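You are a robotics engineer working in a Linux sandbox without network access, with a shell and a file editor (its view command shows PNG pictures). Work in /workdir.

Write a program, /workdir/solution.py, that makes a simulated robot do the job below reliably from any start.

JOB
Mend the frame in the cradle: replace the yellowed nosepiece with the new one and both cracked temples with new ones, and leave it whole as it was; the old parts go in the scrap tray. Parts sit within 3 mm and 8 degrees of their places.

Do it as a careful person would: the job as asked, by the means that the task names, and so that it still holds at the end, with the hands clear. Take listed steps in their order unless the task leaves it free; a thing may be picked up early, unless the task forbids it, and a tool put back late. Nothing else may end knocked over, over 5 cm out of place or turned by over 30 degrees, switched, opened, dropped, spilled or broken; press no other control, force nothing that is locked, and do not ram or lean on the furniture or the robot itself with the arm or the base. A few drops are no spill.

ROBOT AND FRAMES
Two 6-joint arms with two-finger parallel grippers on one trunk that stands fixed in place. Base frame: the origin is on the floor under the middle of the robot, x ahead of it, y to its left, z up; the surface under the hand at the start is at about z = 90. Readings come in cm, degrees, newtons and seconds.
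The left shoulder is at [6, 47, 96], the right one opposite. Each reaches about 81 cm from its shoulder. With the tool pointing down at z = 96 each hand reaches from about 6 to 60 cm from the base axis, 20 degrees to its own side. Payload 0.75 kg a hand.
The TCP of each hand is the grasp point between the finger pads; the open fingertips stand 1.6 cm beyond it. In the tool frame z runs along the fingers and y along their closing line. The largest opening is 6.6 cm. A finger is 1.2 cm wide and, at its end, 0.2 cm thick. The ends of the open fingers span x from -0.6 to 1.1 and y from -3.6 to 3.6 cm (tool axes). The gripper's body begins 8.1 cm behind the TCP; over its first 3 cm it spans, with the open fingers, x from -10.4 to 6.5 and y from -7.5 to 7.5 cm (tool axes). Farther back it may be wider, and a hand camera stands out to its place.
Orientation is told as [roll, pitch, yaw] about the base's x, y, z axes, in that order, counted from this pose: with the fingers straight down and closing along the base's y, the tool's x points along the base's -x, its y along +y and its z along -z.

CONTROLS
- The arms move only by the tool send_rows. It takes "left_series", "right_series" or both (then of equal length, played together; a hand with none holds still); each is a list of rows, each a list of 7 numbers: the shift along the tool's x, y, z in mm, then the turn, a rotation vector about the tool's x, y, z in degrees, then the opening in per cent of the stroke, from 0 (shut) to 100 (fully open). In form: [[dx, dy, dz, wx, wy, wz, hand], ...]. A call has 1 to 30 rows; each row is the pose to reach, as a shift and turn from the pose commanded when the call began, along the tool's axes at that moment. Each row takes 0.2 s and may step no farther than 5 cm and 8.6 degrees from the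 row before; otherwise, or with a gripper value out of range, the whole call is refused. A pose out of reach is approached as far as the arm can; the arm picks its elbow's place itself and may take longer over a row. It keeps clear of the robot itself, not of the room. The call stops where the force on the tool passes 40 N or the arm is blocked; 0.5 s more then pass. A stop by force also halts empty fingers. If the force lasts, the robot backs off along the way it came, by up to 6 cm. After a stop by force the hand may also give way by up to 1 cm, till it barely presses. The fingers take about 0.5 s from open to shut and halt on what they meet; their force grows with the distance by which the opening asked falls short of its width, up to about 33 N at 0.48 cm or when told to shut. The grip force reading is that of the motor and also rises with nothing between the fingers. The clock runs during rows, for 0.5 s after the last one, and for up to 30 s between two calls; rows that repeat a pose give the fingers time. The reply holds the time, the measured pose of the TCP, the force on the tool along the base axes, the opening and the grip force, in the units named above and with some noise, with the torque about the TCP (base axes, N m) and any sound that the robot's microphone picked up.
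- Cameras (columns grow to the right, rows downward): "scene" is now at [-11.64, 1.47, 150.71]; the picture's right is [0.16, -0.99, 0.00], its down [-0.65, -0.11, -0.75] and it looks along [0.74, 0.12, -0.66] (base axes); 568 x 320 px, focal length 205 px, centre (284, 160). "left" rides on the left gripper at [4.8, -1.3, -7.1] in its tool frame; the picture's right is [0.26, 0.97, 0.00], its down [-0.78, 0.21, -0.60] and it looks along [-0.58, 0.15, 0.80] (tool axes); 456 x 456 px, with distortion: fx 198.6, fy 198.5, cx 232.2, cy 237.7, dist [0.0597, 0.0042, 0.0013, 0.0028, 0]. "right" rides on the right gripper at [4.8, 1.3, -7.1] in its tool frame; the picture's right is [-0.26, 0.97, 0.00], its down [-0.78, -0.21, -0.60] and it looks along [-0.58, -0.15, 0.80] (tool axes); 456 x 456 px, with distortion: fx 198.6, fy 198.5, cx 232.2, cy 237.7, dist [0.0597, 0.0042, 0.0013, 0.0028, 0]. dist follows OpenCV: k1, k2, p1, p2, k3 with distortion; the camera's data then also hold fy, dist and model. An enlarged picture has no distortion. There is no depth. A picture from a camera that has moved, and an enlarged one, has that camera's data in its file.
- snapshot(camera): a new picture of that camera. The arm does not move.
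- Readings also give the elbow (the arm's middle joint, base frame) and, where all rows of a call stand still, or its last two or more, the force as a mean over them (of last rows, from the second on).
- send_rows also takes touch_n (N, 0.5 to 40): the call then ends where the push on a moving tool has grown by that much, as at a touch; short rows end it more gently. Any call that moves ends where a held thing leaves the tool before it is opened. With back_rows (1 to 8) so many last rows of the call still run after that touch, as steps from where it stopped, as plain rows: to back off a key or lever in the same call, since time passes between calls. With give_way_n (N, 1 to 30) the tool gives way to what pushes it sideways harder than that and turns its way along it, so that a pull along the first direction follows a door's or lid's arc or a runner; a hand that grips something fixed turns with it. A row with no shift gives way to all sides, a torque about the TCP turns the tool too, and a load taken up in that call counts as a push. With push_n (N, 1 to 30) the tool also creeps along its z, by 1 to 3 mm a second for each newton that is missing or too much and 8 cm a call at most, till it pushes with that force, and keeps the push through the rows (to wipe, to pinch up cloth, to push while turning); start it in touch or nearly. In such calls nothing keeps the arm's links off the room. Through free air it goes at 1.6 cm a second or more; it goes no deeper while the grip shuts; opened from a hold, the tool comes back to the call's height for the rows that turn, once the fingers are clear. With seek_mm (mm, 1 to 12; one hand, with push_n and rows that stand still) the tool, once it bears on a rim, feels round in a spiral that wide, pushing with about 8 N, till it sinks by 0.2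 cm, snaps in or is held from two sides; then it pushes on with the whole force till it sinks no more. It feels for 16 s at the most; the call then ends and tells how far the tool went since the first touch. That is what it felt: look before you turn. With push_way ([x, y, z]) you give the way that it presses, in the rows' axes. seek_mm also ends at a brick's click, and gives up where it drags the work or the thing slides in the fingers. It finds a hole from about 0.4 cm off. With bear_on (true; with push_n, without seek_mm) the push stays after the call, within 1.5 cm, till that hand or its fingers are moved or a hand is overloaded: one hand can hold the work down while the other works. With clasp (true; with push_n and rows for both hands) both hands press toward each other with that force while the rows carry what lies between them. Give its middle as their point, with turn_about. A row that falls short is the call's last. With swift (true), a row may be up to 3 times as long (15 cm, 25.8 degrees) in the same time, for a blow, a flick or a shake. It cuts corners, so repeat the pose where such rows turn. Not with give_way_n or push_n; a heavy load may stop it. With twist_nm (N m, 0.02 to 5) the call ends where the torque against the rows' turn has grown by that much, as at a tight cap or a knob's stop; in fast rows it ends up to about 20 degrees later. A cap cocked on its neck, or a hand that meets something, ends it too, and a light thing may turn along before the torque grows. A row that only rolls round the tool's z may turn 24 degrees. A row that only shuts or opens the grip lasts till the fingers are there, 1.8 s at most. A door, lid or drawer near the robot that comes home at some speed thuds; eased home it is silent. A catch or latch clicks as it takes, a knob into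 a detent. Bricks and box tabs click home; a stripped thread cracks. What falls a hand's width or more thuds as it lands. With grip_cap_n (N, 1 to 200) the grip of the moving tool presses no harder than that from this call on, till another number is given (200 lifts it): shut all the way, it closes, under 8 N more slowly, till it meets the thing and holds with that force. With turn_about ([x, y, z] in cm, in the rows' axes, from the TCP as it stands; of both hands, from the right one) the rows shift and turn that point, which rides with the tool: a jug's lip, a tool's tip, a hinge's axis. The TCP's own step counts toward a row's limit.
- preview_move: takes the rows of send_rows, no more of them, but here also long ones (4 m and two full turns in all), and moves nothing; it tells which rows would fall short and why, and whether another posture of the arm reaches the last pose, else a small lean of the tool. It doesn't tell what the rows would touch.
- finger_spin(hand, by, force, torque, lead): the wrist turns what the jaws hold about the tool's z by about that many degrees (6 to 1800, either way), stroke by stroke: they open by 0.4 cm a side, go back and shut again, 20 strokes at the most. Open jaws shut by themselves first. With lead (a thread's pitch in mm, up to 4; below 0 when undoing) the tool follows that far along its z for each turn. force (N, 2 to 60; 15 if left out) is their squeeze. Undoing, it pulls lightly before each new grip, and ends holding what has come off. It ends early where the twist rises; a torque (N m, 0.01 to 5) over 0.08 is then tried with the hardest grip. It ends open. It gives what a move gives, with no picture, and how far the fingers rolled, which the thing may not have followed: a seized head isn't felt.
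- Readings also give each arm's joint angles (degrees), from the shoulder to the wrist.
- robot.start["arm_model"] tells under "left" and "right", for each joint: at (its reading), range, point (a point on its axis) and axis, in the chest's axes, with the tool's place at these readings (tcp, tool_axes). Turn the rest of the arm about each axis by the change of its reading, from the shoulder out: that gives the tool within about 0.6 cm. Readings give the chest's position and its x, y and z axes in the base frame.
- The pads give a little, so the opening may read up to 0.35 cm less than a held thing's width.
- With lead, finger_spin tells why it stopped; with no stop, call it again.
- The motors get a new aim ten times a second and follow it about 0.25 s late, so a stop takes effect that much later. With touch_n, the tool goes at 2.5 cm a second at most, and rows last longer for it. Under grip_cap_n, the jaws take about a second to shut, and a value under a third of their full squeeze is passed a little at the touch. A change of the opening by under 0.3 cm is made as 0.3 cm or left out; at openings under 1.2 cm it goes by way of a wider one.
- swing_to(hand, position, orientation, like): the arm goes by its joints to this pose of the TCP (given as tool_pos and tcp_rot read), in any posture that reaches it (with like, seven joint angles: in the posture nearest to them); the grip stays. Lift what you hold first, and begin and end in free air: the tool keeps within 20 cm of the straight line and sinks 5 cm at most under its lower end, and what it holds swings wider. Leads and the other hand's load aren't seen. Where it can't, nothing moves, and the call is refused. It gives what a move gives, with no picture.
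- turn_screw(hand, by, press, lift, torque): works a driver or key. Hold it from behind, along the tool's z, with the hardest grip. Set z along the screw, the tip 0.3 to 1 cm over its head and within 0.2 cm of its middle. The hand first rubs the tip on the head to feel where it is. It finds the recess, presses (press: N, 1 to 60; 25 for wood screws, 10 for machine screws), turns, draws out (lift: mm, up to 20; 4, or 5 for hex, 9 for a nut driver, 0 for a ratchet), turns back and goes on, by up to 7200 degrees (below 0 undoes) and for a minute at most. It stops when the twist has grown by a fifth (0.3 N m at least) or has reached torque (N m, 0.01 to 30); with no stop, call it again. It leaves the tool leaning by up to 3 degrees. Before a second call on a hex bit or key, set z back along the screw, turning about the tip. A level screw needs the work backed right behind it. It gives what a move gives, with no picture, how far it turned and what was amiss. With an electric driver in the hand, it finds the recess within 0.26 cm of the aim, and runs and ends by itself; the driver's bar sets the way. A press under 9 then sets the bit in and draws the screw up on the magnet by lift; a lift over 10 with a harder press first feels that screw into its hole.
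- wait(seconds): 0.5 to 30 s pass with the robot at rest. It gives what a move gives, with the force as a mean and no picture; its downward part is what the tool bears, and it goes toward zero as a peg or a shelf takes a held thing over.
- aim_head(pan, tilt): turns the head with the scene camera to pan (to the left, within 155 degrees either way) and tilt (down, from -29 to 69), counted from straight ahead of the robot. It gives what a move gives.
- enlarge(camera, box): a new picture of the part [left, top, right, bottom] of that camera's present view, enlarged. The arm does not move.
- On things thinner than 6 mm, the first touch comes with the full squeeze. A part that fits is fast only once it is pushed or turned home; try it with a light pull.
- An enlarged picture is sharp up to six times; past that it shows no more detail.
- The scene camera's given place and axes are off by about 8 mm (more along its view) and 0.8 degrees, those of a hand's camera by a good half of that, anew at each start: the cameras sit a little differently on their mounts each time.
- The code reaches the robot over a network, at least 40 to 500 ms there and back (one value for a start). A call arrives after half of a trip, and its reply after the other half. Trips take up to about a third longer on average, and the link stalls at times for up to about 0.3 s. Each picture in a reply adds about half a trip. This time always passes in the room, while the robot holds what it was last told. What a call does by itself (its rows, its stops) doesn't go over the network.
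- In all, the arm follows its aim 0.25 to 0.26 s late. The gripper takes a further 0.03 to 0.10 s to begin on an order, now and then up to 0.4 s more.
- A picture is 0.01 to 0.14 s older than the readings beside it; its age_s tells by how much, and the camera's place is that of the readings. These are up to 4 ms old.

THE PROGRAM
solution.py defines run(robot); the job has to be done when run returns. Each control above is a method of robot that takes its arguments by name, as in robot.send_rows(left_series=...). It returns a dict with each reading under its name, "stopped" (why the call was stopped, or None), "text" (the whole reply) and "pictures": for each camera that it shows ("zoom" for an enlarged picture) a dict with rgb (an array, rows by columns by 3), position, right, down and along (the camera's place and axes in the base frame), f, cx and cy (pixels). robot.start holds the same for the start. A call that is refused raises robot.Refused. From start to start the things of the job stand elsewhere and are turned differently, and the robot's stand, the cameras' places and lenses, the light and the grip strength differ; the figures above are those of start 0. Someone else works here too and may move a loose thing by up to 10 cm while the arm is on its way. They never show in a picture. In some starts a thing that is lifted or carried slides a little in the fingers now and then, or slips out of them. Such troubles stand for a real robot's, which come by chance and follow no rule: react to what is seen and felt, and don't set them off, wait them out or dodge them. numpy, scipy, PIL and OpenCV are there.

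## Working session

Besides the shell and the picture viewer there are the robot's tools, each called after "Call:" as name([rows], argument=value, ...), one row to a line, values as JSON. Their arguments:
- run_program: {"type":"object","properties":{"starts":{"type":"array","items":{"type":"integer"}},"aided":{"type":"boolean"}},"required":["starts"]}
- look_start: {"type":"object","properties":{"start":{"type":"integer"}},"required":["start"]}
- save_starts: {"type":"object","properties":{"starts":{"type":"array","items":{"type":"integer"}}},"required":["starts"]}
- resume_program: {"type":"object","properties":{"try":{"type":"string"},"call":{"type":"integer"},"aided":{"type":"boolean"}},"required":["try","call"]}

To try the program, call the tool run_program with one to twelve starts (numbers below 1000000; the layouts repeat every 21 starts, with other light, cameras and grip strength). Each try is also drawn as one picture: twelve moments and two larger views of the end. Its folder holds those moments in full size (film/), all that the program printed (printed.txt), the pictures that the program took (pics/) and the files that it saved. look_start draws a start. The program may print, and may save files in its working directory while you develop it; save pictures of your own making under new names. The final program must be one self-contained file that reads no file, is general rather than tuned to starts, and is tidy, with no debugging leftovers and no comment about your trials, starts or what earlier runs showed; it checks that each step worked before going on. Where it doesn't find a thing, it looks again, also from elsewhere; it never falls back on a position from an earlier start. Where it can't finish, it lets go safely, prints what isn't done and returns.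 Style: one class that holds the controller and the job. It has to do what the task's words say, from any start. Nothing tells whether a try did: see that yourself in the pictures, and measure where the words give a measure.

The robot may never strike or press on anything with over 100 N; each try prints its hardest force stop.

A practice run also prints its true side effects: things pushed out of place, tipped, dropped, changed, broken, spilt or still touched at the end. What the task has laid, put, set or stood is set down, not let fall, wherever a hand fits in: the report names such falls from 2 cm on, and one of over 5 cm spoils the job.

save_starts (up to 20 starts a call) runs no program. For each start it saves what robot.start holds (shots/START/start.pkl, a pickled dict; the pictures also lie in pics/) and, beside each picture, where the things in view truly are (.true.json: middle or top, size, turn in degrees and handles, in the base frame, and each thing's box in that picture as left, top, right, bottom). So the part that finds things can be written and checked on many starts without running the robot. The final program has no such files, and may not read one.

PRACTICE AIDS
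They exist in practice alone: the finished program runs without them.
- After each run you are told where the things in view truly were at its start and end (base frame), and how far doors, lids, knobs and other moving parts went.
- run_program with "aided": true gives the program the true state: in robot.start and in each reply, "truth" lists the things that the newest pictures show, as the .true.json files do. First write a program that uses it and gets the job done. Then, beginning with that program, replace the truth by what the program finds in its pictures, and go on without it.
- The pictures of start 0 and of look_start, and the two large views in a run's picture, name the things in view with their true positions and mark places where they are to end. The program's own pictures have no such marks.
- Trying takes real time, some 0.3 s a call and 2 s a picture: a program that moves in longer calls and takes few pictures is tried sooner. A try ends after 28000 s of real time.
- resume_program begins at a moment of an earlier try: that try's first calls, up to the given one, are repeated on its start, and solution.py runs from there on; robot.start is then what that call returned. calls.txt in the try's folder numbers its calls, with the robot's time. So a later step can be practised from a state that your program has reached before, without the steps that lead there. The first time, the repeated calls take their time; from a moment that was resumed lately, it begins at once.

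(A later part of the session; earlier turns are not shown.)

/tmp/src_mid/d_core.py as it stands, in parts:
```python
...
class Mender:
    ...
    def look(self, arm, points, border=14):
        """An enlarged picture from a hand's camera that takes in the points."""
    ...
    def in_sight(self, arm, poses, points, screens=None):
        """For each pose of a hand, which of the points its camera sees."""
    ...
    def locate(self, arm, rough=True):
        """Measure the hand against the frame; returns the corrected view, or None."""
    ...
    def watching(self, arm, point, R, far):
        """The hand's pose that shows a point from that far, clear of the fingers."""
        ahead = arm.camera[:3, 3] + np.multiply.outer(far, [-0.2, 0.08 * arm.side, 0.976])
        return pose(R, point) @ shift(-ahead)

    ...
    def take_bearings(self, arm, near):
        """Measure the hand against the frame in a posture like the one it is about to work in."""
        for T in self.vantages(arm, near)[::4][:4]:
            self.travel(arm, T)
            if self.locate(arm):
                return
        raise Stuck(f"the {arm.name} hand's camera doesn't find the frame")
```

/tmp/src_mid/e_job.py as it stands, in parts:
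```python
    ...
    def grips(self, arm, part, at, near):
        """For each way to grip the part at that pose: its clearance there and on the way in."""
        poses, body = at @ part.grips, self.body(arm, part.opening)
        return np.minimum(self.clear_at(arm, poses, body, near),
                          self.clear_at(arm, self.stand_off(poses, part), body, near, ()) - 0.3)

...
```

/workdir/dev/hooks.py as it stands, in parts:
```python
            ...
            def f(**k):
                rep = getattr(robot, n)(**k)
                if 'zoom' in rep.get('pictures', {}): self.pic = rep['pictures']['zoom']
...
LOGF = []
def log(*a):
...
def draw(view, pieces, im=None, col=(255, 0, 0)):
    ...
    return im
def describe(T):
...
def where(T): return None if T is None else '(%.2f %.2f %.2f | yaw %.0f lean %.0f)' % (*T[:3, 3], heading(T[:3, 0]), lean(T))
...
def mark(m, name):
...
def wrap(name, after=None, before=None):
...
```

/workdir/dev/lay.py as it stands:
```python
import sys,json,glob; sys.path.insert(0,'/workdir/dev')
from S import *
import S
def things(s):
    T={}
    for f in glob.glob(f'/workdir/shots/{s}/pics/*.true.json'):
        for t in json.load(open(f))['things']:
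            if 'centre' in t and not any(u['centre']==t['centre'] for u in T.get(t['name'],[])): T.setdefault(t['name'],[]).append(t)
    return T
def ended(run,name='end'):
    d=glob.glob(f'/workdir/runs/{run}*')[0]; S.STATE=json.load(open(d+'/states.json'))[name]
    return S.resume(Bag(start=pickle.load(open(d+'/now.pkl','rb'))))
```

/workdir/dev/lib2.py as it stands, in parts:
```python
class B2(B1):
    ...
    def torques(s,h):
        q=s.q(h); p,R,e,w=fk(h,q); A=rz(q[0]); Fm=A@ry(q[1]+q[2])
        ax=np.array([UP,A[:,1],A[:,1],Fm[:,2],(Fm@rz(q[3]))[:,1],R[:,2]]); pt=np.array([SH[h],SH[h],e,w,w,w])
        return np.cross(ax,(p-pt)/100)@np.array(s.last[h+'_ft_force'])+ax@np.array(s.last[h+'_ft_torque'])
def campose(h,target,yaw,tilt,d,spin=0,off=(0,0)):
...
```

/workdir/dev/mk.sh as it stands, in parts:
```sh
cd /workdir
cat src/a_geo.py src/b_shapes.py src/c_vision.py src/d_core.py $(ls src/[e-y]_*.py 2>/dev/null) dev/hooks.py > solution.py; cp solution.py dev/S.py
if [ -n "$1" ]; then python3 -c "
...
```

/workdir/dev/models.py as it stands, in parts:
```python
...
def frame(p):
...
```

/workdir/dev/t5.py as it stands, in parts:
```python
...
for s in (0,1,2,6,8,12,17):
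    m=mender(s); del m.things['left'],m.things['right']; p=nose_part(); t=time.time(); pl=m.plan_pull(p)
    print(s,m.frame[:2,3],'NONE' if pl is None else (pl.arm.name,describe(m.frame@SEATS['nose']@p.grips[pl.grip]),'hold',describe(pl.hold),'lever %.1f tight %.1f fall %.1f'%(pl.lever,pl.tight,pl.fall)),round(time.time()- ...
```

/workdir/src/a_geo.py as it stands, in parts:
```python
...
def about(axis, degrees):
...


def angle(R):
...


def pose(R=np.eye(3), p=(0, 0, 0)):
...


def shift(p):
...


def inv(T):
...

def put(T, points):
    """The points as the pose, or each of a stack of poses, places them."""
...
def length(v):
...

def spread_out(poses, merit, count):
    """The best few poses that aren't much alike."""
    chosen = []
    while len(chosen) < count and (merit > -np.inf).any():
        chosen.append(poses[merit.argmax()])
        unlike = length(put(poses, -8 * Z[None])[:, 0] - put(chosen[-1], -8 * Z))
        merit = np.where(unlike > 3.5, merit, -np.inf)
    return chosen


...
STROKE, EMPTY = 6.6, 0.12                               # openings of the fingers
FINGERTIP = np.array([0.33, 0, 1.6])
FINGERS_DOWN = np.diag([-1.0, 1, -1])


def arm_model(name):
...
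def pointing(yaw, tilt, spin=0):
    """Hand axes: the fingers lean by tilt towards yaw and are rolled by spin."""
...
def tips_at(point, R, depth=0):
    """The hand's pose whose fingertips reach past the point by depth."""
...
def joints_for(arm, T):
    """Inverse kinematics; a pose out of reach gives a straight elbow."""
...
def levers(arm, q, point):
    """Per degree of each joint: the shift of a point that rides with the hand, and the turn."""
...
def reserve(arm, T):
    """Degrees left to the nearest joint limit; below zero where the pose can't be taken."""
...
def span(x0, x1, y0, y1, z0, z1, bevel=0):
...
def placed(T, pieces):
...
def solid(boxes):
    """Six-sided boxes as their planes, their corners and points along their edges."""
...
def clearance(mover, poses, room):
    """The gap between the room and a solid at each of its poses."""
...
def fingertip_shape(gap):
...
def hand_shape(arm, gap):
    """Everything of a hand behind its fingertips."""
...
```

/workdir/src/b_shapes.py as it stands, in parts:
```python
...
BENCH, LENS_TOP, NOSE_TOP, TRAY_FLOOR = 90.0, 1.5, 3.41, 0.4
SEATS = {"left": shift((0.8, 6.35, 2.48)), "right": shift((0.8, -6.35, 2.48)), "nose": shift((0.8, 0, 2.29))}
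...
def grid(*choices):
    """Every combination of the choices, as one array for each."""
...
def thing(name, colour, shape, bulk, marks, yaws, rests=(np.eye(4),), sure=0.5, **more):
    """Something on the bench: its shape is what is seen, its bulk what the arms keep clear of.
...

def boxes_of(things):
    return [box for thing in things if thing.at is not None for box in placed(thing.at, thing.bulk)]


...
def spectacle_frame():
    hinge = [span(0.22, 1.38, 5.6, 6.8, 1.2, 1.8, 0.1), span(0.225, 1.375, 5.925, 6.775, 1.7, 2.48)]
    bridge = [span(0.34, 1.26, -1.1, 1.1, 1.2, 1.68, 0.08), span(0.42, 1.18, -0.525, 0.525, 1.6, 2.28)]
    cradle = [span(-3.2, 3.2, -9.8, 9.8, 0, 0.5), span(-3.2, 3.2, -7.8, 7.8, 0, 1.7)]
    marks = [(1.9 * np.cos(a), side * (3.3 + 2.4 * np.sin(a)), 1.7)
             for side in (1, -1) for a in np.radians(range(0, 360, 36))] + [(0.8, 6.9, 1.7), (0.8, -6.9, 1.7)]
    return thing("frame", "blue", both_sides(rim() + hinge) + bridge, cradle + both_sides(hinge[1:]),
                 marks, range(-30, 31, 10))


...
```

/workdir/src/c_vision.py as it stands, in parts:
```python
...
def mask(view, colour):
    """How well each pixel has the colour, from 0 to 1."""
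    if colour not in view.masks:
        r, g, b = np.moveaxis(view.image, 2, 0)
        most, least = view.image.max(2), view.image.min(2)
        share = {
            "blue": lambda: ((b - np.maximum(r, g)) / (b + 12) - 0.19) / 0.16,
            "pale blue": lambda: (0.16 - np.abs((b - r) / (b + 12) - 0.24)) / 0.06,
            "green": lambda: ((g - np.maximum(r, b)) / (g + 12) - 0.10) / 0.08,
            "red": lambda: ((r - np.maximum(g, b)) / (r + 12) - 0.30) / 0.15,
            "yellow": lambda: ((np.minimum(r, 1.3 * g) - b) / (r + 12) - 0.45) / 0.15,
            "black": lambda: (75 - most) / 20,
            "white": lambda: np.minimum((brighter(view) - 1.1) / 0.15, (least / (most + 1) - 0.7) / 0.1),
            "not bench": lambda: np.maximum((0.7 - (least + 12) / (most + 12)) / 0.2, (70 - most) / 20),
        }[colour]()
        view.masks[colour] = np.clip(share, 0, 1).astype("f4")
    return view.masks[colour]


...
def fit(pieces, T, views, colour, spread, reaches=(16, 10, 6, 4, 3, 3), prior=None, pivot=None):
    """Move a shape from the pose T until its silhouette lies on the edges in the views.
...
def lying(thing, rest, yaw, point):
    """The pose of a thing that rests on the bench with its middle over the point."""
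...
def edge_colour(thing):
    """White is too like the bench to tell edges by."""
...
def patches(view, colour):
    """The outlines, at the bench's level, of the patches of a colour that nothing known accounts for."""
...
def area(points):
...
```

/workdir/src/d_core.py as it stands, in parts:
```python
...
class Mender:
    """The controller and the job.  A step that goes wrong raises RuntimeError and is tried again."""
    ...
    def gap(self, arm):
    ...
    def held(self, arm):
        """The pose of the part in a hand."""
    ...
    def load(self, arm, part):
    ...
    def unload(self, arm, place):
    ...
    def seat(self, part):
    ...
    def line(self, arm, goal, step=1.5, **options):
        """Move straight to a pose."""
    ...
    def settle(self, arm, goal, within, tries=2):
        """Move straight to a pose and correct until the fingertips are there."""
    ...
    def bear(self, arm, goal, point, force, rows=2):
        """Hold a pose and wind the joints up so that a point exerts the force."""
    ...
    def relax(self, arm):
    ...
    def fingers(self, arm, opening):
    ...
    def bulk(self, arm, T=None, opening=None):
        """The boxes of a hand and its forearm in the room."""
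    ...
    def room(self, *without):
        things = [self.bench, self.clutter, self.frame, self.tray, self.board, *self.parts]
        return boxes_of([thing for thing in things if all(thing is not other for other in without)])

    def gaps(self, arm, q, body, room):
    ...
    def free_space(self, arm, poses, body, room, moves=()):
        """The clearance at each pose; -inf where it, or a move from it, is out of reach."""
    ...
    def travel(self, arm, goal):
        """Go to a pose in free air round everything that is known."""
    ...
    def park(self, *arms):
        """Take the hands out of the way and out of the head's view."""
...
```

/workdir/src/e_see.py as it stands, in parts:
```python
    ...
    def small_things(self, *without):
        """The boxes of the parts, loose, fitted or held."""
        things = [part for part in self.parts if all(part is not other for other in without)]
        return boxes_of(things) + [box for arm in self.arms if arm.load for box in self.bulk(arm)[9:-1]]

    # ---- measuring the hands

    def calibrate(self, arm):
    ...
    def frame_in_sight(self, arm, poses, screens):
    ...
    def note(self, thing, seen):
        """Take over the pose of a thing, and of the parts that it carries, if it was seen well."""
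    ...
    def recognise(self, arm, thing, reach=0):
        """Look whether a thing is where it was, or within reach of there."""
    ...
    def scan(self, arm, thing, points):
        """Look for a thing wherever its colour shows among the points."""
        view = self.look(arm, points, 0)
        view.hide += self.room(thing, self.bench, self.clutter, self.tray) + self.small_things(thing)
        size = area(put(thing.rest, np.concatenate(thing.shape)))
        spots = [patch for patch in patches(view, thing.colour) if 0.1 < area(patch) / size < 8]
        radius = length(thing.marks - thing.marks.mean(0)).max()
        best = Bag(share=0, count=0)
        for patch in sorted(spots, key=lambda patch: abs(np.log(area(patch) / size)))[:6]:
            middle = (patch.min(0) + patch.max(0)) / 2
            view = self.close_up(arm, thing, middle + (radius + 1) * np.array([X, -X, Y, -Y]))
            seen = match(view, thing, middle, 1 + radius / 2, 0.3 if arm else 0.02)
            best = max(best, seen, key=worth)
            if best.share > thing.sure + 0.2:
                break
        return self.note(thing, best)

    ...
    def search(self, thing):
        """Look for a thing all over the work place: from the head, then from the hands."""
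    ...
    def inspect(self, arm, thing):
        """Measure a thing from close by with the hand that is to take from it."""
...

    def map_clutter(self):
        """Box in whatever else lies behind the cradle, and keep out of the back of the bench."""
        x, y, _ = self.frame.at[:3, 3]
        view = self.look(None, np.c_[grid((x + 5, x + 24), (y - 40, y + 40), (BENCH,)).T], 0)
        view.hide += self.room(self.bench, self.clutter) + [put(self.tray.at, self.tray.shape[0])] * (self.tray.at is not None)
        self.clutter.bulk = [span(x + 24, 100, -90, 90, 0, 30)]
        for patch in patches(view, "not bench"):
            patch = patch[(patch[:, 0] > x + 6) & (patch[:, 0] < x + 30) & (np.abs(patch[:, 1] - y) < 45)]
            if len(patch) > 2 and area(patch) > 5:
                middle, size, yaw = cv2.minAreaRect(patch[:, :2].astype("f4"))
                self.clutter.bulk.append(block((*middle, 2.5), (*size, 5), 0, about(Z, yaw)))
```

View /workdir/dev/m.png

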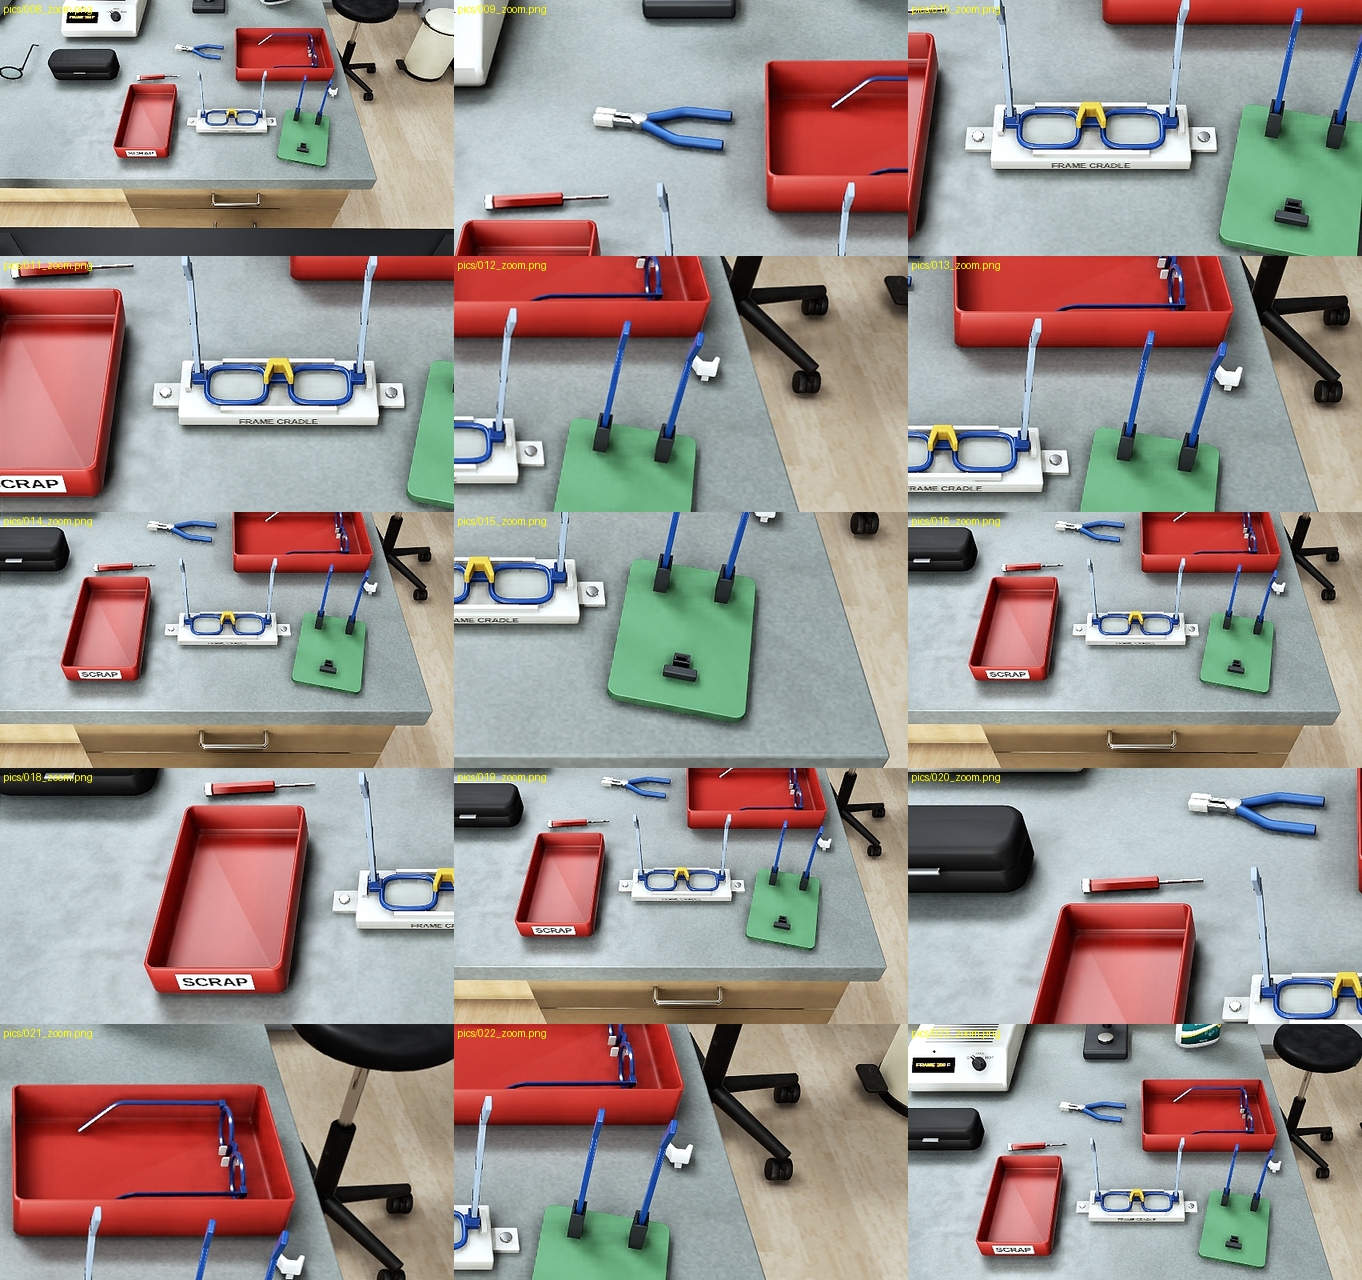

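```bash
cd /workdir
python3 - <<'E'
s=open('src/e_see.py').read()
i=s.index('    def map_clutter(self):')
s=s[:i]+'''    def map_clutter(self):
        """Box in whatever else lies behind the cradle, and keep out of the back of the bench."""
        x, y, _ = self.frame.at[:3, 3]
        view = self.look(None, np.c_[grid((x + 5, x + 24), (y - 40, y + 40), (BENCH,)).T], 0)
        view.hide += self.accounted_for()
        self.clutter.bulk = [span(x + 24, 100, -90, 90, 0, 30)]
        for colour in "red", "blue", "black":
            for patch in patches(view, colour):
                low, high = patch.min(0), patch.max(0)
                if x + 6 < low[0] < x + 22 and low[1] < y + 45 and high[1] > y - 35 and area(patch) > 5:
                    self.clutter.bulk.append(span(low[0] - 0.3, high[0], low[1], high[1], 0, 5))
'''
s=s.replace('''        view.hide += self.room(thing, self.bench, self.clutter, self.tray) + self.small_things(thing)
''','''        view.hide += self.accounted_for(thing, self.tray)
''')
s=s.replace('''    # ---- measuring the hands
''','''    def accounted_for(self, *without):
        """The boxes and shapes of all that is known to stand on the bench."""
        things = others([self.frame, self.tray, self.board], without)
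        return boxes_of(things) + boxes_of(things, "shape") + self.small_things(*without)

    # ---- measuring the hands
''')
s=s.replace('''        things = [part for part in self.parts if all(part is not other for other in without)]
        return boxes_of(things) + [box''','''        return boxes_of(others(self.parts, without)) + [box''')
open('src/e_see.py','w').write(s)
s=open('src/d_core.py').read()
s=s.replace('''        things = [self.bench, self.clutter, self.frame, self.tray, self.board, *self.parts]
        return boxes_of([thing for thing in things if all(thing is not other for other in without)])
''','''        return boxes_of(others([self.bench, self.clutter, self.frame, self.tray, self.board, *self.parts], without))
''')
open('src/d_core.py','w').write(s)
s=open('src/b_shapes.py').read()
s=s.replace('''def boxes_of(things):
    return [box for thing in things if thing.at is not None for box in placed(thing.at, thing.bulk)]
''','''def others(things, without):
    return [thing for thing in things if all(thing is not other for other in without)]


def boxes_of(things, kind="bulk"):
    return [box for thing in things if thing.at is not None for box in placed(thing.at, getattr(thing, kind))]
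''')
s=s.replace('marks, range(-30, 31, 10))','marks, range(-30, 31, 10), sure=0.4)')
open('src/b_shapes.py','w').write(s)
s=open('src/c_vision.py').read()
s=s.replace('''            "not bench": lambda: np.maximum((0.7 - (least + 12) / (most + 12)) / 0.2, (70 - most) / 20),
''','')
open('src/c_vision.py','w').write(s)
E
cat > src/f_plan.py <<'E'

    # ---- choosing poses

    def clear_at(self, arm, poses, opening, near, moves=(2.5 * Z,)):
        """The clearance at poses where the fingertips are meant to come close to the things in near."""
        hand, tips = hand_shape(arm, opening), fingertip_shape(opening)
        gaps = self.free_space(arm, poses, hand + tips, self.room(self.bench, *near), moves)
        good = (gaps > 0) & (put(poses, np.concatenate(tips))[..., 2].min(1) > BENCH + 0.1)
        gaps[good] = np.minimum(gaps[good], 0.7 + self.free_space(arm, poses[good], hand, boxes_of([self.bench, *near])))
        return np.where(good, gaps, -np.inf)

    def merits(self, arm, part, at, which, near):
        """How good each of the chosen grips is with the part at that pose; -inf where it can't be had."""
        poses, merit = at @ part.grips[which], np.full(len(part.grips), -np.inf)
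        near = [Bag(at=at, bulk=part.bulk), *near]
        stood, part.at = part.at, None
        gaps = self.clear_at(arm, poses, part.opening, near)
        good = gaps > 0.3
        gaps[good] = np.minimum(gaps[good], self.clear_at(arm, poses[good] @ STAND_OFF, part.opening, near, ()) - 0.3)
        part.at = stood
        merit[which] = np.where(gaps > 0.3, np.minimum(gaps, 2) - 0.04 * np.maximum(15 - reserve(arm, poses), 0), -np.inf)
        return merit

    def sweep(self, arm, T, part):
        """The boxes that a hand fills while it goes to a part and lifts it."""
        return [box for U in (T, shift(3 * Z) @ T, T @ STAND_OFF) for box in self.bulk(arm, U, part.opening)]

    def holds(self, arm, part):
        """Poses that press the frame down while a part is pulled, with their clearances, costs and levers."""
        x, y, side = grid((0.1, 0.7), (2.1, 2.7, 3.3, 4), (1, -1))
        points = np.c_[x, y * side, 0 * x + LENS_TOP]
        nose = [other for other in others(self.parts, [part]) if other.seat == "nose" and other.place == "seat"]
        points = np.r_[points, [(0.8, 0, NOSE_TOP)]] if nose else points
        edges = np.array([(-1.9, 0), (1.9, 0), (0, -6.7), (0, 6.7)])        # that the frame would tip over
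        lever = ((length(edges) ** 2 - edges @ SEATS[part.seat][:2, 3])
                 / (length(edges) ** 2 - points[:, :2] @ edges.T)).max(1)
        i, yaw, tilt, spin = grid(np.flatnonzero(lever < 2.5), range(-120, 121, 20), range(12, 67, 9), range(0, 360, 30))
        points, lever, R = points[i.astype(int)], lever[i.astype(int)], pointing(yaw, tilt, spin)
        poses = self.frame.at @ tips_at(points + np.outer(0.5 * np.abs(R[:, 2, 0]), Z), R)
        gaps, on_nose = np.zeros(len(poses)), points[:, 2] > LENS_TOP
        gaps[on_nose] = self.clear_at(arm, poses[on_nose], 0, [self.frame, *nose])
        gaps[~on_nose] = self.clear_at(arm, poses[~on_nose], 0, [self.frame])
        return poses, gaps, lever + 0.008 * tilt + 0.05 * np.maximum(12 - reserve(arm, poses), 0), lever

    def drop_pose(self, arm, part, in_hand):
        """The hand's pose that lays the part lowest in the scrap tray, and the part's height there."""
        poses = self.tray.at @ part.scrapped @ inv(in_hand)
        body = hand_shape(arm, part.opening) + fingertip_shape(part.opening) + placed(in_hand, part.bulk)
        poses = shift(np.outer(BENCH + TRAY_FLOOR + 0.4 - put(poses, np.concatenate(body))[..., 2].min(1), Z)) @ poses
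        for lift in 0, 0.7, 1.5:
            T = shift(lift * Z) @ poses
            gaps = self.free_space(arm, T, body, self.room(self.bench, part), (6 * Z,))
            height = put(T @ in_hand, [part.middle])[:, 0, 2] - BENCH - TRAY_FLOOR
            cost = np.where(gaps > 1, height - 0.5 * np.minimum(gaps, 2.5), np.inf)
            if cost.min() < np.inf:
                return T[cost.argmin()], height[cost.argmin()]
        return None, np.inf

    def reaches_tray(self, arm):
        return length((self.tray.at[:3, 3] - arm.shoulder)[:2]) < 78

    def plan_pull(self, part):
        """Which hand pulls the part with which grip, and where the other one holds the frame."""
        plans = []
        for arm in filter(self.reaches_tray, self.arms):
            merit = self.merits(arm, part, part.at, slice(None), [self.frame]) - part.grip_cost
            poses, gaps, cost, lever = self.holds(arm.other, part)
            few = np.argsort(cost - np.minimum(gaps, 2))[:500]
            few = few[gaps[few] > 0.8]
            holder = solid(self.body(arm.other, 0))
            for i in best_of(merit, 30 if len(few) else 0):
                sweep = solid(self.sweep(arm, part.at @ part.grips[i], part))
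                tight = np.minimum(0.7 * self.gaps(arm.other, joints_for(arm.other, poses[few]), holder, sweep), gaps[few])
                score = np.where(tight > 0.7, np.minimum(tight, 2) - cost[few] + merit[i], -np.inf)
                plans += [Bag(arm=arm, grip=i, hold=poses[few[k]], lever=lever[few[k]], score=score[k])
                          for k in best_of(score, 1)]
        best = Bag(score=-np.inf)
        for plan in sorted(plans, key=lambda plan: -plan.score):
            if plan.score > best.score:
                height = self.drop_pose(plan.arm, part, inv(part.grips[plan.grip]))[1]
                plan.score -= 0.5 * max(height - 1.5, 0) if height < 4 else np.inf
                best = max(best, plan, key=lambda plan: plan.score)
        if best.score == -np.inf:
            raise RuntimeError(f"there is no way to pull the {part.name}")
        return best

    def prospects(self, arm, part):
        """How good each grip is for taking the part to where it belongs."""
        if any(part is old for old in self.old):
            return np.full(len(part.grips), 2.0 if self.reaches_tray(arm) else -np.inf)
        return self.merits(arm, part, self.seat(part), part.fit_cost < np.inf, [self.frame]) - part.fit_cost

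    def free_spots(self, part, rest):
        """Poses in which a part can lie on the bench, well clear of everything."""
        x, y, yaw = grid((-8, 8), range(-12, 13, 4), range(0, 360, 30))
        spots = np.array([lying(part, rest, a, put(self.frame.at, (b, c, 0))) for a, b, c in zip(yaw, x, y)])
        return spots[clearance(solid(part.bulk), spots, solid(self.room(self.bench, part))) > 2]

    def plan_fetch(self, part):
        """Which hand takes the part with which grip, and where it first lays it for a better grip, if it must."""
        picks = [self.merits(arm, part, part.at, slice(None), []) - part.grip_cost for arm in self.arms]
        ends = [self.prospects(arm, part) for arm in self.arms]
        plans = [Bag(arm=arm, grip=i, spot=None, score=pick[i] + end[i])
                 for arm, pick, end in zip(self.arms, picks, ends) for i in best_of(pick + end, 1)]
        if part.place == "bench" and not any(plan.score > 2 for plan in plans):
            for spot in self.free_spots(part, part.rest):
                onward = max((self.merits(arm, part, spot, best_of(end, 20), []) - part.grip_cost + end).max()
                             for arm, end in zip(self.arms, ends))
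                for arm, pick in zip(self.arms, picks):
                    if onward - 1.5 > max([plan.score for plan in plans], default=-np.inf):
                        both = np.minimum(pick, self.merits(arm, part, spot, best_of(pick, 40), []) - part.grip_cost)
                        plans += [Bag(arm=arm, grip=i, spot=spot, score=onward + both[i] - 3.3) for i in best_of(both, 1)]
        if not plans:
            raise RuntimeError(f"there is no way to take the {part.name}")
        return max(plans, key=lambda plan: plan.score)

    def lookouts(self, arm, T):
        """Poses from which the other hand sees the part go in, across this hand's line of sight."""
        part, other = arm.load, arm.other
        at = T @ part.in_hand
        yaw, tilt, spin, far = grid(range(-140, 141, 15), range(10, 61, 10), (0, -35, 35, 180), (14, 18, 23, 29))
        aim = 0.6 * put(at, part.middle / 3) + 0.4 * put(self.frame.at, LENS_TOP * Z)
        poses = self.watching(other, aim, pointing(yaw, tilt, spin), far)
        gaps = self.free_space(other, poses, self.body(other), self.room() + self.sweep(arm, T, part))
        poses, gaps = poses[gaps > 1.5], gaps[gaps > 1.5]
        screens = self.bulk(arm, T)[:9]
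        frame_seen = self.frame_in_sight(other, poses, screens).mean(1)
        part_seen = self.in_sight(other, poses, put(at, part.marks), self.room(self.bench, self.frame) + screens)
        mine, theirs = at[:3, 3] - (T @ arm.camera)[:3, 3], at[:3, 3] - (poses @ other.camera)[:, :3, 3]
        across = length(np.cross(mine / length(mine), theirs / length(theirs)[:, None]))
        return spread_out(poses, np.minimum(frame_seen, 0.7) + part_seen.mean(1) + 0.5 * part_seen[:, 0] + 1.5 * across
                          + 0.1 * np.minimum(gaps, 3.5) - 0.03 * length(theirs), 3)
E
cat > src/g_job.py <<'E'

    # ---- taking parts

    def close_on(self, arm, part, grip):
        """Go in along the fingers from the stand-off and grip."""
        T = part.at @ part.grips[grip]
        part.grip_cost[grip] += 0.3         # another try shall prefer another grip
        self.settle(arm, T @ shift(-2 * Z), 0.25)
        self.settle(arm, T, 0.15, 3)
        self.fingers(arm, 0)
        if self.gap(arm) < EMPTY:
            raise RuntimeError(f"the {arm.name} hand missed the {part.name}")

    def let_go(self, arm, place, away):
        part = self.unload(arm, place)
        self.fingers(arm, part.opening)
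        self.line(arm, away)

    def touch_down(self, arm, T):
        """Set the shut fingers on the frame."""
        self.fingers(arm, 0)
        self.take_bearings(arm, T)
        self.travel(arm, shift(2 * Z) @ T)
        self.settle(arm, shift(1.6 * Z) @ T, 0.3)
        self.settle(arm, shift(0.7 * Z) @ T, 0.2)
        self.line(arm, shift(-0.8 * Z) @ T, 0.3, free=False, touch_n=4)
        return self.hand(arm)

    def pull(self, part):
        """Pull an old part out of its socket while the other hand holds the frame down."""
        self.park(*self.arms)
        plan = self.plan_pull(part)
        arm, holder = plan.arm, plan.arm.other
        hold = self.touch_down(holder, plan.hold)
        self.bear(holder, hold, FINGERTIP, -10 * Z, 4)
        self.fingers(arm, part.opening)
        self.take_bearings(arm, part.at @ part.grips[plan.grip])
        self.travel(arm, part.at @ part.grips[plan.grip] @ STAND_OFF)
        self.close_on(arm, part, plan.grip)
        T, self.sounds = self.hand(arm), ""
        peg = put(inv(T), part.at[:3, 3])
        for force in range(4, 33, 2):
            self.bear(holder, hold, FINGERTIP, -min(plan.lever * force + 5, 30) * Z)
            self.bear(arm, T, peg, force * Z)
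            if "pop" in self.sounds or put(self.hand(arm), peg)[2] - part.at[2, 3] > 1:
                break
        if "pop" not in self.sounds:
            self.settle(arm, T, 0.2)
            raise RuntimeError(f"the {part.name} didn't come out")
        part.at = self.hand(arm) @ inv(T) @ part.at
        self.load(arm, part)
        self.line(arm, shift(3 * Z) @ T, free=False)
        self.bear(holder, hold, FINGERTIP, 0 * Z, 4)
        self.line(holder, shift(2 * Z) @ hold, free=False)

    def pick(self, part):
        """Pick a part off the bench or the board; returns the plan that it was taken by."""
        carrier = self.board if part.place == "board" else part
        self.park(*self.arms)
        if carrier.at is None or not self.recognise(None, carrier, 1.5):
            self.search(carrier)
        measured_by = None
        for _ in range(5):
            plan = self.plan_fetch(part)
            arm = plan.arm
            self.fingers(arm, part.opening)
            if arm is not measured_by:
                measured_by = arm if self.inspect(arm, carrier) else None
                continue
            self.travel(arm, part.at @ part.grips[plan.grip] @ STAND_OFF)
            if self.recognise(arm, part):
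                self.close_on(arm, part, plan.grip)
                self.load(arm, part)
                self.line(arm, shift(3 * Z) @ self.hand(arm), 0.6, free=False)
                return plan
            part.grip_cost[plan.grip] += 0.3
            measured_by = None
        raise RuntimeError(f"the {part.name} isn't where it was seen")

    def set_down(self, arm, T, place, height=3):
        """Lower the hand to a pose, or until it touches, and let go."""
        self.settle(arm, shift(0.6 * height * Z) @ T, 0.3)
        self.line(arm, shift(-0.2 * Z) @ T, 0.5, free=False, touch_n=4)
        self.let_go(arm, place, shift(height * Z) @ T)

    def lay_aside(self, arm, spot):
        T = spot @ inv(arm.load.in_hand)
        self.travel(arm, shift(3 * Z) @ T)
        self.set_down(arm, T, "bench")

    def fetch(self, part):
        """Get a part into a hand that can take it to where it belongs; returns that hand."""
        for _ in range(3):
            if part.place != "hand":
                plan = self.pick(part)
                if plan.spot is not None:
                    self.lay_aside(plan.arm, plan.spot)
            if part.place == "hand":
                return next(arm for arm in self.arms if arm.load is part)
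        raise RuntimeError(f"the {part.name} can't be gripped as it is needed")

    def discard(self, arm):
        """Lay the held part in the scrap tray, which is looked for again once the hand is over it."""
        part = arm.load
        self.park(arm.other)
        for _ in range(3):
            T, tray = self.drop_pose(arm, part, part.in_hand)[0], self.tray.at
            if T is None:
                break
            self.travel(arm, shift(6 * Z) @ T)
            if not (self.recognise(None, self.tray) or self.recognise(arm, self.tray)):
                self.search(self.tray)
            elif length(put(self.tray.at, self.tray.marks) - put(tray, self.tray.marks)).max() < 0.8:
                self.set_down(arm, T, "tray", 6)
                part.at = None
                return
        raise RuntimeError(f"the {part.name} can't be laid in the scrap tray")

    # ---- fitting parts

    def sight_load(self, arm, rough=False):
        """Measure the held part against the frame with both hands' cameras."""
        part, views = arm.load, []
        for eye in self.arms:
            whole = self.locate(eye, rough=False) or self.locate(eye)
            if whole is None:
                return False
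            views.append(self.look(eye, put(self.held(arm), part.marks), 12))
            views[-1].T, views[-1].hide = whole.T, whole.hide + boxes_of(self.parts)
        self.views = views
        T, spread = self.held(arm), (0.3, 0.3, 0.3, 3, 3, 2)
        seen = fit(part.shape[:-1], T, views, edge_colour(part), spread, (30, 20, 12, 8, 5), pivot=0 * Z)
        seen = fit(part.shape, seen.T, views, None, spread, (5, 4, 3), prior=T, pivot=0 * Z)
        if seen.share > 0.4:
            part.in_hand = inv(self.hand(arm)) @ seen.T
        return seen.share > 0.4

    def offset(self, arm):
        """Where the tip of the held part's peg is from the mouth of its socket."""
        return put(inv(self.seat(arm.load)) @ self.held(arm), -arm.load.peg * Z)

    def over_seat(self, arm, height):
        """The hand's pose that holds the peg's tip that high over the socket's mouth."""
        part = arm.load
        return self.seat(part) @ shift((height + part.peg) * Z) @ inv(part.in_hand)

    def aim(self, arm, height, step=1.5):
        """Bring the peg to that height over its socket, and see where it has got to."""
        self.line(arm, self.over_seat(arm, height), step, free=height > 0)
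        if not self.sight_load(arm):
            raise RuntimeError(f"the {arm.load.name} isn't seen well in the hand")
        return self.offset(arm)

    def insert(self, arm):
        """Guide the held part's peg into its socket and press it home."""
        part = arm.load
        self.park(arm.other)
        self.fingers(arm.other, STROKE)
        self.take_bearings(arm, self.over_seat(arm, 0))
        self.travel(arm, self.over_seat(arm, 2.5))
        for T in self.lookouts(arm, self.over_seat(arm, 0)):
            self.travel(arm.other, T)
            if self.sight_load(arm):
                break
        self.aim(arm, 1.6)
        for _ in range(5):
            for height in 0.8, 0.3, 0.3:
                off = self.aim(arm, height)
                if height < 0.5 and length(off[:2]) < 0.08:
                    break
            if self.aim(arm, -0.4, 0.2)[2] < -0.2:
                break
        else:
            raise RuntimeError(f"the peg of the {part.name} doesn't find its socket")
        T, self.sounds = self.over_seat(arm, -part.peg), ""
        for force in range(2, 36, 3):
            self.bear(arm, T, part.in_hand[:3, 3], -force * Z)
            if "snap" in self.sounds:
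                break
        self.relax(arm)
        if "snap" not in self.sounds:
            raise RuntimeError(f"the {part.name} didn't snap home")
        self.let_go(arm, "seat", self.hand(arm) @ STAND_OFF)
        part.at = self.seat(part)

    # ---- the job

    def take_off(self, part):
        if part.place == "seat":
            self.pull(part)
        self.discard(self.fetch(part))

    def put_on(self, part):
        self.insert(self.fetch(part))

    def recover(self):
        """Stop pressing, let go of what is still fast and back away."""
        for arm in self.arms:
            self.relax(arm)
            if not arm.load:
                self.fingers(arm, max(arm.opening, 2.2))
            self.line(arm, shift(2 * Z) @ self.hand(arm) @ (np.eye(4) if arm.load else STAND_OFF), free=False)

    def attempt(self, step, *arguments):
        """Try a step a few times; tells whether it worked."""
        for tries in range(4):
            try:
                if tries:
                    self.recover()
                step(*arguments)
                return True
            except (RuntimeError, self.robot.Refused) as trouble:
                print(trouble)
        return False

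    def mend(self):
        if self.attempt(self.survey):
            for part in self.old:
                self.attempt(self.take_off, part)
            for part in self.new:
                self.attempt(self.put_on, part)
        self.park(*self.arms)
E
python3 - <<'E'
s=open('/workdir/src/a_geo.py').read()
s=s.replace('''def spread_out(poses''','''def best_of(merit, count):
    """The indices of the highest merits, leaving out the impossible."""
    return [i for i in np.argsort(-merit)[:count] if merit[i] > -np.inf]


def spread_out(poses''')
s=s.replace('''FINGERS_DOWN = np.diag([-1.0, 1, -1])
''','''FINGERS_DOWN = np.diag([-1.0, 1, -1])
STAND_OFF = shift(-3.5 * Z)                             # from a grip back along the fingers
''')
open('/workdir/src/a_geo.py','w').write(s)
E
cat >> dev/hooks.py <<'E'
def rel(m, arm):
    T = inv(m.seat(arm.load)) @ m.held(arm)
    return '%s %s' % (m.offset(arm), angle(T).round(1))
def show(m, arm, name):
    P = placed(m.held(arm), arm.load.shape)
    Image.fromarray(np.concatenate([draw(v, placed(m.frame.at, m.frame.shape), draw(v, P, None, (255, 255, 0))) for v in m.views], 1)).save(name + '.png')
def after_sight(m, r, a, *k):
    log('  sight', m.ncall, r, fit.last, 'before', a.before, 'now', rel(m, a))
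    if hasattr(m, 'views'): show(m, a, 'sight%03d' % m.ncall)
wrap('sight_load', after_sight, lambda m, a, *k: setattr(a, 'before', m.offset(a)))
wrap('plan_pull', lambda m, p, part: log('PULL', part.name, p.arm.name, describe(part.at @ part.grips[p.grip]), 'hold', describe(p.hold), 'lever %.1f score %.1f' % (p.lever, p.score)))
wrap('plan_fetch', lambda m, p, part: log('FETCH', part.name, p.arm.name, p.grip, describe(part.at @ part.grips[p.grip]), 'spot', where(p.spot), 'score %.1f' % p.score))
wrap('close_on', lambda m, r, a, part, g: log('  gripped', m.ncall, m.gap(a), put(m.hand(a), FINGERTIP) - put(part.at @ part.grips[g], FINGERTIP)))
wrap('bear', lambda m, r, a, T, p, f, *k: log('    bear', m.ncall, a.name, f[2], put(m.hand(a), p) - put(T, p), m.now[a.name + '_ft_force']))
wrap('let_go', before=lambda m, a, place, away: log('  let go', m.ncall + 1, a.load.name, place, where(m.held(a)), 'low %.2f' % put(m.held(a), np.concatenate(a.load.shape))[:, 2].min()))
for _n in ('survey', 'pull', 'pick', 'discard', 'lay_aside', 'insert'):
    wrap(_n, lambda m, r, *a, _n=_n: mark(m, '%s%d' % (_n, m.ncall)))
_print = print
def print(*a, **k):
    _print(*a, **k)
    if 'file' not in k and LOGF and LOGF[0]: _print('!!', *a, file=LOGF[0], flush=True)
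E
cat >> dev/lay.py <<'E'
def mender(s,stage=0):
    T=things(s); m=Mender(Bag(start=pickle.load(open(f'/workdir/shots/{s}/start.pkl','rb')))); m.T=T
    x,y=T['glasses front'][0]['centre'][:2]; ok=lambda T: Bag(share=1,count=99,T=T); N=Mender.note
    S.log=lambda *a:None
    m.note(m.frame,ok(shift((x,y,90)))); m.note(m.tray,ok(shift((x-.5,y+18.5,90))))
    if 'spares board' in T: b=T['spares board'][0]; m.note(m.board,ok(pose(about(Z,b['yaw']+90),(*b['centre'][:2],90))))
    if 'new nosepiece' in T:
        b=T['new nosepiece'][0]; n=m.new[0]; n.at=lying(n,n.rest,b['yaw']+90,np.array(b['centre']))
    m.clutter.bulk=[span(x+24,100,-90,90,0,30),span(x+13.2,x+33,y-27,y-1,0,5),span(x+13.8,x+16,y+13,y+24,0,5),span(x+12,x+27,y+28,y+46,0,5)]
    for p in m.old[:stage]: p.at=None; p.place='tray'
    for a in m.arms:
        P=pose(pointing(-45*a.side,10),(26,38*a.side,118)); m.now[a.name+'_tool_pos']=P[:3,3]; m.now[a.name+'_tcp_rot']=Rotation.from_matrix(P[:3,:3]@FINGERS_DOWN).as_euler('xyz',degrees=True)
    return m
E
bash dev/mk.sh </dev/null
cat > dev/p1.py <<'E'
from lay import *
import time
for s in map(int,sys.argv[1:]):
    m=mender(s,3); print('--',s,m.frame.at[:2,3])
    for p in m.new:
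        if p.at is None: continue
        t=time.time()
        try:
            for k in range(2):
                pl=m.plan_fetch(p); print('  ',p.name,pl.arm.name,pl.grip,describe(p.at@p.grips[pl.grip]),'spot',where(pl.spot),'%.1f'%pl.score,'seat',describe(m.seat(p)@p.grips[pl.grip]),'res %.0f'%reserve(pl.arm,m.seat(p)@p.grips[pl.grip]),'%.0fs'%(time.time()-t))
                if pl.spot is None: break
                p.at=pl.spot
        except RuntimeError as e: print('  ',e)
        p.at=m.seat(p); p.place='seat'
E
cd dev; python3 p1.py 0 1 2 3 4 5 6 7 8 9 > a.txt 2>&1 & cd /workdir/dev; python3 p1.py 10 11 12 13 14 15 16 17 18 19 > b.txt 2>&1; wait; cat a.txt b.txt
```

```text
-- 0 [40. -1.]
   new nosepiece right 75 (49.1 -25.3 90.6 | 56 10 -111) spot (32.98 -5.00 90.52 | yaw 0 lean 20) 2.2 seat (40.1 -1.1 92.6 | -159 26 -157) res -16 2s
   new nosepiece right 7 (32.4 -5.0 90.6 | 0 28 180) spot None 4.0 seat (40.3 -1.0 92.5 | 0 8 180) res 16 2s
   new right temple right 198 (40.2 -20.3 96.2 | -13 60 0) spot None 3.1 seat (41.5 -7.3 97.1 | 0 60 0) res 45 0s
   new left temple right 198 (41.2 -15.6 96.2 | -13 60 0) spot None 3.3 seat (41.5 5.3 97.1 | 0 60 0) res 21 0s
-- 1 [40. -1.]
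   new right temple right 198 (40.3 -23.4 96.2 | 11 60 -0) spot None 3.1 seat (41.5 -7.3 97.1 | 0 60 0) res 45 0s
   new left temple right 198 (39.4 -18.6 96.2 | 11 60 -0) spot None 3.3 seat (41.5 5.3 97.1 | 0 60 0) res 21 0s
-- 2 [40. 19.]
   new right temple left 198 (46.9 -1.9 96.2 | 8 60 0) spot None 3.1 seat (41.5 12.7 97.1 | 0 60 0) res 42 0s
   new left temple left 198 (46.3 2.8 96.2 | 8 60 0) spot None 3.3 seat (41.5 25.4 97.1 | 0 60 0) res 28 0s
-- 3 [40. -1.]
   new nosepiece right 7 (29.2 -26.3 90.6 | -61 28 180) spot None 4.0 seat (40.3 -1.0 92.5 | 0 8 180) res 16 0s
   new right temple right 198 (48.6 -23.1 96.2 | -4 60 -0) spot None 3.1 seat (41.5 -7.3 97.1 | 0 60 0) res 45 0s
   new left temple right 198 (48.9 -18.3 96.2 | -4 60 -0) spot None 3.3 seat (41.5 5.3 97.1 | 0 60 0) res 21 0s
-- 4 [40. 19.]
   new nosepiece left 73 (29.0 7.7 90.5 | 32 4 180) spot None 3.8 seat (40.1 19.0 92.6 | 180 24 180) res 20 0s
   new right temple left 198 (46.0 0.9 96.2 | 9 60 0) spot None 3.1 seat (41.5 12.7 97.1 | 0 60 0) res 42 0s
   new left temple left 392 (45.4 5.7 97.8 | 9 70 -0) spot None 3.1 seat (41.6 25.4 98.7 | 0 70 0) res 25 0s
-- 5 [40. -1.]
   new nosepiece right 6 (29.6 -17.0 90.6 | 175 28 0) spot None 3.5 seat (40.3 -1.0 92.5 | 0 8 0) res 14 0s
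   new right temple right 198 (45.0 -24.7 96.2 | -4 60 -0) spot None 3.1 seat (41.5 -7.3 97.1 | 0 60 0) res 45 0s
   new left temple right 198 (45.3 -19.9 96.2 | -4 60 -0) spot None 3.3 seat (41.5 5.3 97.1 | 0 60 0) res 21 0s
-- 6 [45. 19.]
   new nosepiece left 0 (35.5 17.6 90.6 | 58 20 0) spot None 4.0 seat (45.2 19.0 92.5 | 0 0 0) res 39 0s
   new right temple left 198 (46.5 0.7 96.2 | 6 60 0) spot None 3.1 seat (46.5 12.7 97.1 | 0 60 0) res 37 0s
   new left temple left 198 (46.0 5.4 96.2 | 6 60 0) spot None 3.3 seat (46.5 25.4 97.1 | 0 60 0) res 25 0s
-- 7 [40. 19.]
   new nosepiece right 362 (41.2 -6.8 90.6 | 78 32 0) spot (31.15 15.49 90.52 | yaw 150 lean 20) 1.2 seat (40.1 19.5 92.6 | -119 37 -34) res -16 3s
   new nosepiece left 66 (31.8 15.1 90.5 | 150 4 -180) spot None 3.9 seat (40.2 19.0 92.6 | 180 16 0) res 24 3s
   new right temple left 393 (40.3 -1.8 97.8 | 0 70 180) spot None 3.0 seat (41.6 12.7 98.7 | 0 70 180) res 47 0s
   new left temple left 198 (40.2 3.0 96.2 | 0 60 0) spot None 3.3 seat (41.5 25.4 97.1 | 0 60 0) res 28 0s
-- 8 [40.  9.]
   new nosepiece left 67 (47.6 13.3 90.5 | -44 4 0) spot None 3.5 seat (40.2 9.0 92.6 | 180 16 180) res 17 0s
   new right temple right 198 (44.8 -12.1 96.2 | 11 60 -0) spot None 3.1 seat (41.5 2.7 97.1 | 0 60 0) res 27 0s
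   there is no way to take the new left temple
-- 9 [40. -1.]
   new right temple right 198 (41.1 -23.1 96.2 | 10 60 -0) spot None 3.1 seat (41.5 -7.3 97.1 | 0 60 0) res 45 0s
   new left temple right 198 (40.2 -18.3 96.2 | 10 60 -0) spot None 3.3 seat (41.5 5.3 97.1 | 0 60 0) res 21 0s
-- 10 [40. -1.]
   new nosepiece right 6 (28.3 -1.1 90.6 | 75 28 -0) spot None 3.9 seat (40.3 -1.0 92.5 | 0 8 0) res 14 0s
   new right temple right 198 (46.5 -21.2 96.2 | 12 60 0) spot None 3.1 seat (41.5 -7.3 97.1 | 0 60 0) res 45 0s
   new left temple right 198 (45.5 -16.5 96.2 | 12 60 0) spot None 3.3 seat (41.5 5.3 97.1 | 0 60 0) res 21 0s
-- 11 [40. -1.]
   new right temple right 198 (41.4 -22.2 96.2 | -7 60 0) spot None 3.1 seat (41.5 -7.3 97.1 | 0 60 0) res 45 0s
   new left temple right 198 (42.0 -17.5 96.2 | -7 60 0) spot None 3.3 seat (41.5 5.3 97.1 | 0 60 0) res 21 0s
-- 12 [45. -6.]
   new nosepiece right 7 (35.4 -13.6 90.6 | 10 28 180) spot None 4.0 seat (45.3 -6.0 92.5 | 0 8 180) res 22 0s
   new right temple right 393 (48.3 -27.0 97.8 | 12 70 180) spot None 3.0 seat (46.6 -12.3 98.7 | 0 70 180) res 42 0s
   new left temple right 199 (47.2 -22.4 96.2 | 12 60 180) spot None 3.3 seat (46.5 0.3 97.1 | 0 60 180) res 28 0s
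-- 13 [40. -1.]
   new nosepiece right 7 (28.4 -4.4 90.6 | 112 28 180) spot None 4.0 seat (40.3 -1.0 92.5 | 0 8 180) res 16 0s
   new right temple right 393 (47.8 -18.1 97.8 | 20 70 180) spot None 3.0 seat (41.6 -7.3 98.7 | 0 70 180) res 44 0s
   new left temple right 392 (46.2 -13.6 97.8 | 20 70 0) spot None 3.1 seat (41.6 5.3 98.7 | 0 70 0) res 21 0s
-- 14 [40. 19.]
   new nosepiece left 0 (29.8 -0.3 90.6 | 3 20 0) spot None 4.0 seat (40.2 19.0 92.5 | 0 0 0) res 46 0s
-- 15 [40. -1.]
   new right temple right 199 (41.4 -19.6 96.2 | 7 60 180) spot None 3.0 seat (41.5 -7.3 97.1 | 0 60 180) res 45 0s
   new left temple right 198 (40.8 -14.9 96.2 | 7 60 -0) spot None 3.3 seat (41.5 5.3 97.1 | 0 60 0) res 21 0s
-- 16 [40. -1.]
   new right temple right 393 (43.1 -20.0 97.8 | 21 70 180) spot None 3.0 seat (41.6 -7.3 98.7 | 0 70 180) res 44 0s
   new left temple right 198 (41.3 -15.6 96.2 | 21 60 -0) spot None 3.3 seat (41.5 5.3 97.1 | 0 60 0) res 21 0s
-- 17 [40. 14.]
   new nosepiece left 0 (46.4 4.3 90.6 | 20 20 -0) spot None 2.9 seat (40.2 14.0 92.5 | 0 0 0) res 40 0s
-- 18 [40. 19.]
   new nosepiece left 1 (34.9 -7.4 90.6 | -18 20 180) spot None 4.0 seat (40.2 19.0 92.5 | 0 0 180) res 30 0s
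   new right temple left 198 (42.6 0.5 96.2 | -7 60 0) spot None 3.1 seat (41.5 12.7 97.1 | 0 60 0) res 42 0s
   new left temple left 392 (43.3 5.2 97.8 | -7 70 -0) spot None 3.1 seat (41.6 25.4 98.7 | 0 70 0) res 25 0s
-- 19 [40.  9.]
   new nosepiece left 496 (48.9 4.3 90.5 | 9 22 25) spot (32.85 1.49 90.52 | yaw 30 lean 20) 1.9 seat (40.1 9.6 92.6 | -131 29 -19) res 33 4s
   new nosepiece left 0 (32.3 1.2 90.6 | 30 20 -0) spot None 4.0 seat (40.2 9.0 92.5 | 0 0 0) res 32 4s
   new right temple right 198 (41.3 -15.1 96.2 | -8 60 -0) spot None 3.1 seat (41.5 2.7 97.1 | 0 60 0) res 27 0s
   new left temple left 199 (41.9 -10.4 96.2 | -8 60 180) spot None 3.3 seat (41.5 15.3 97.1 | 0 60 180) res 40 0s
```

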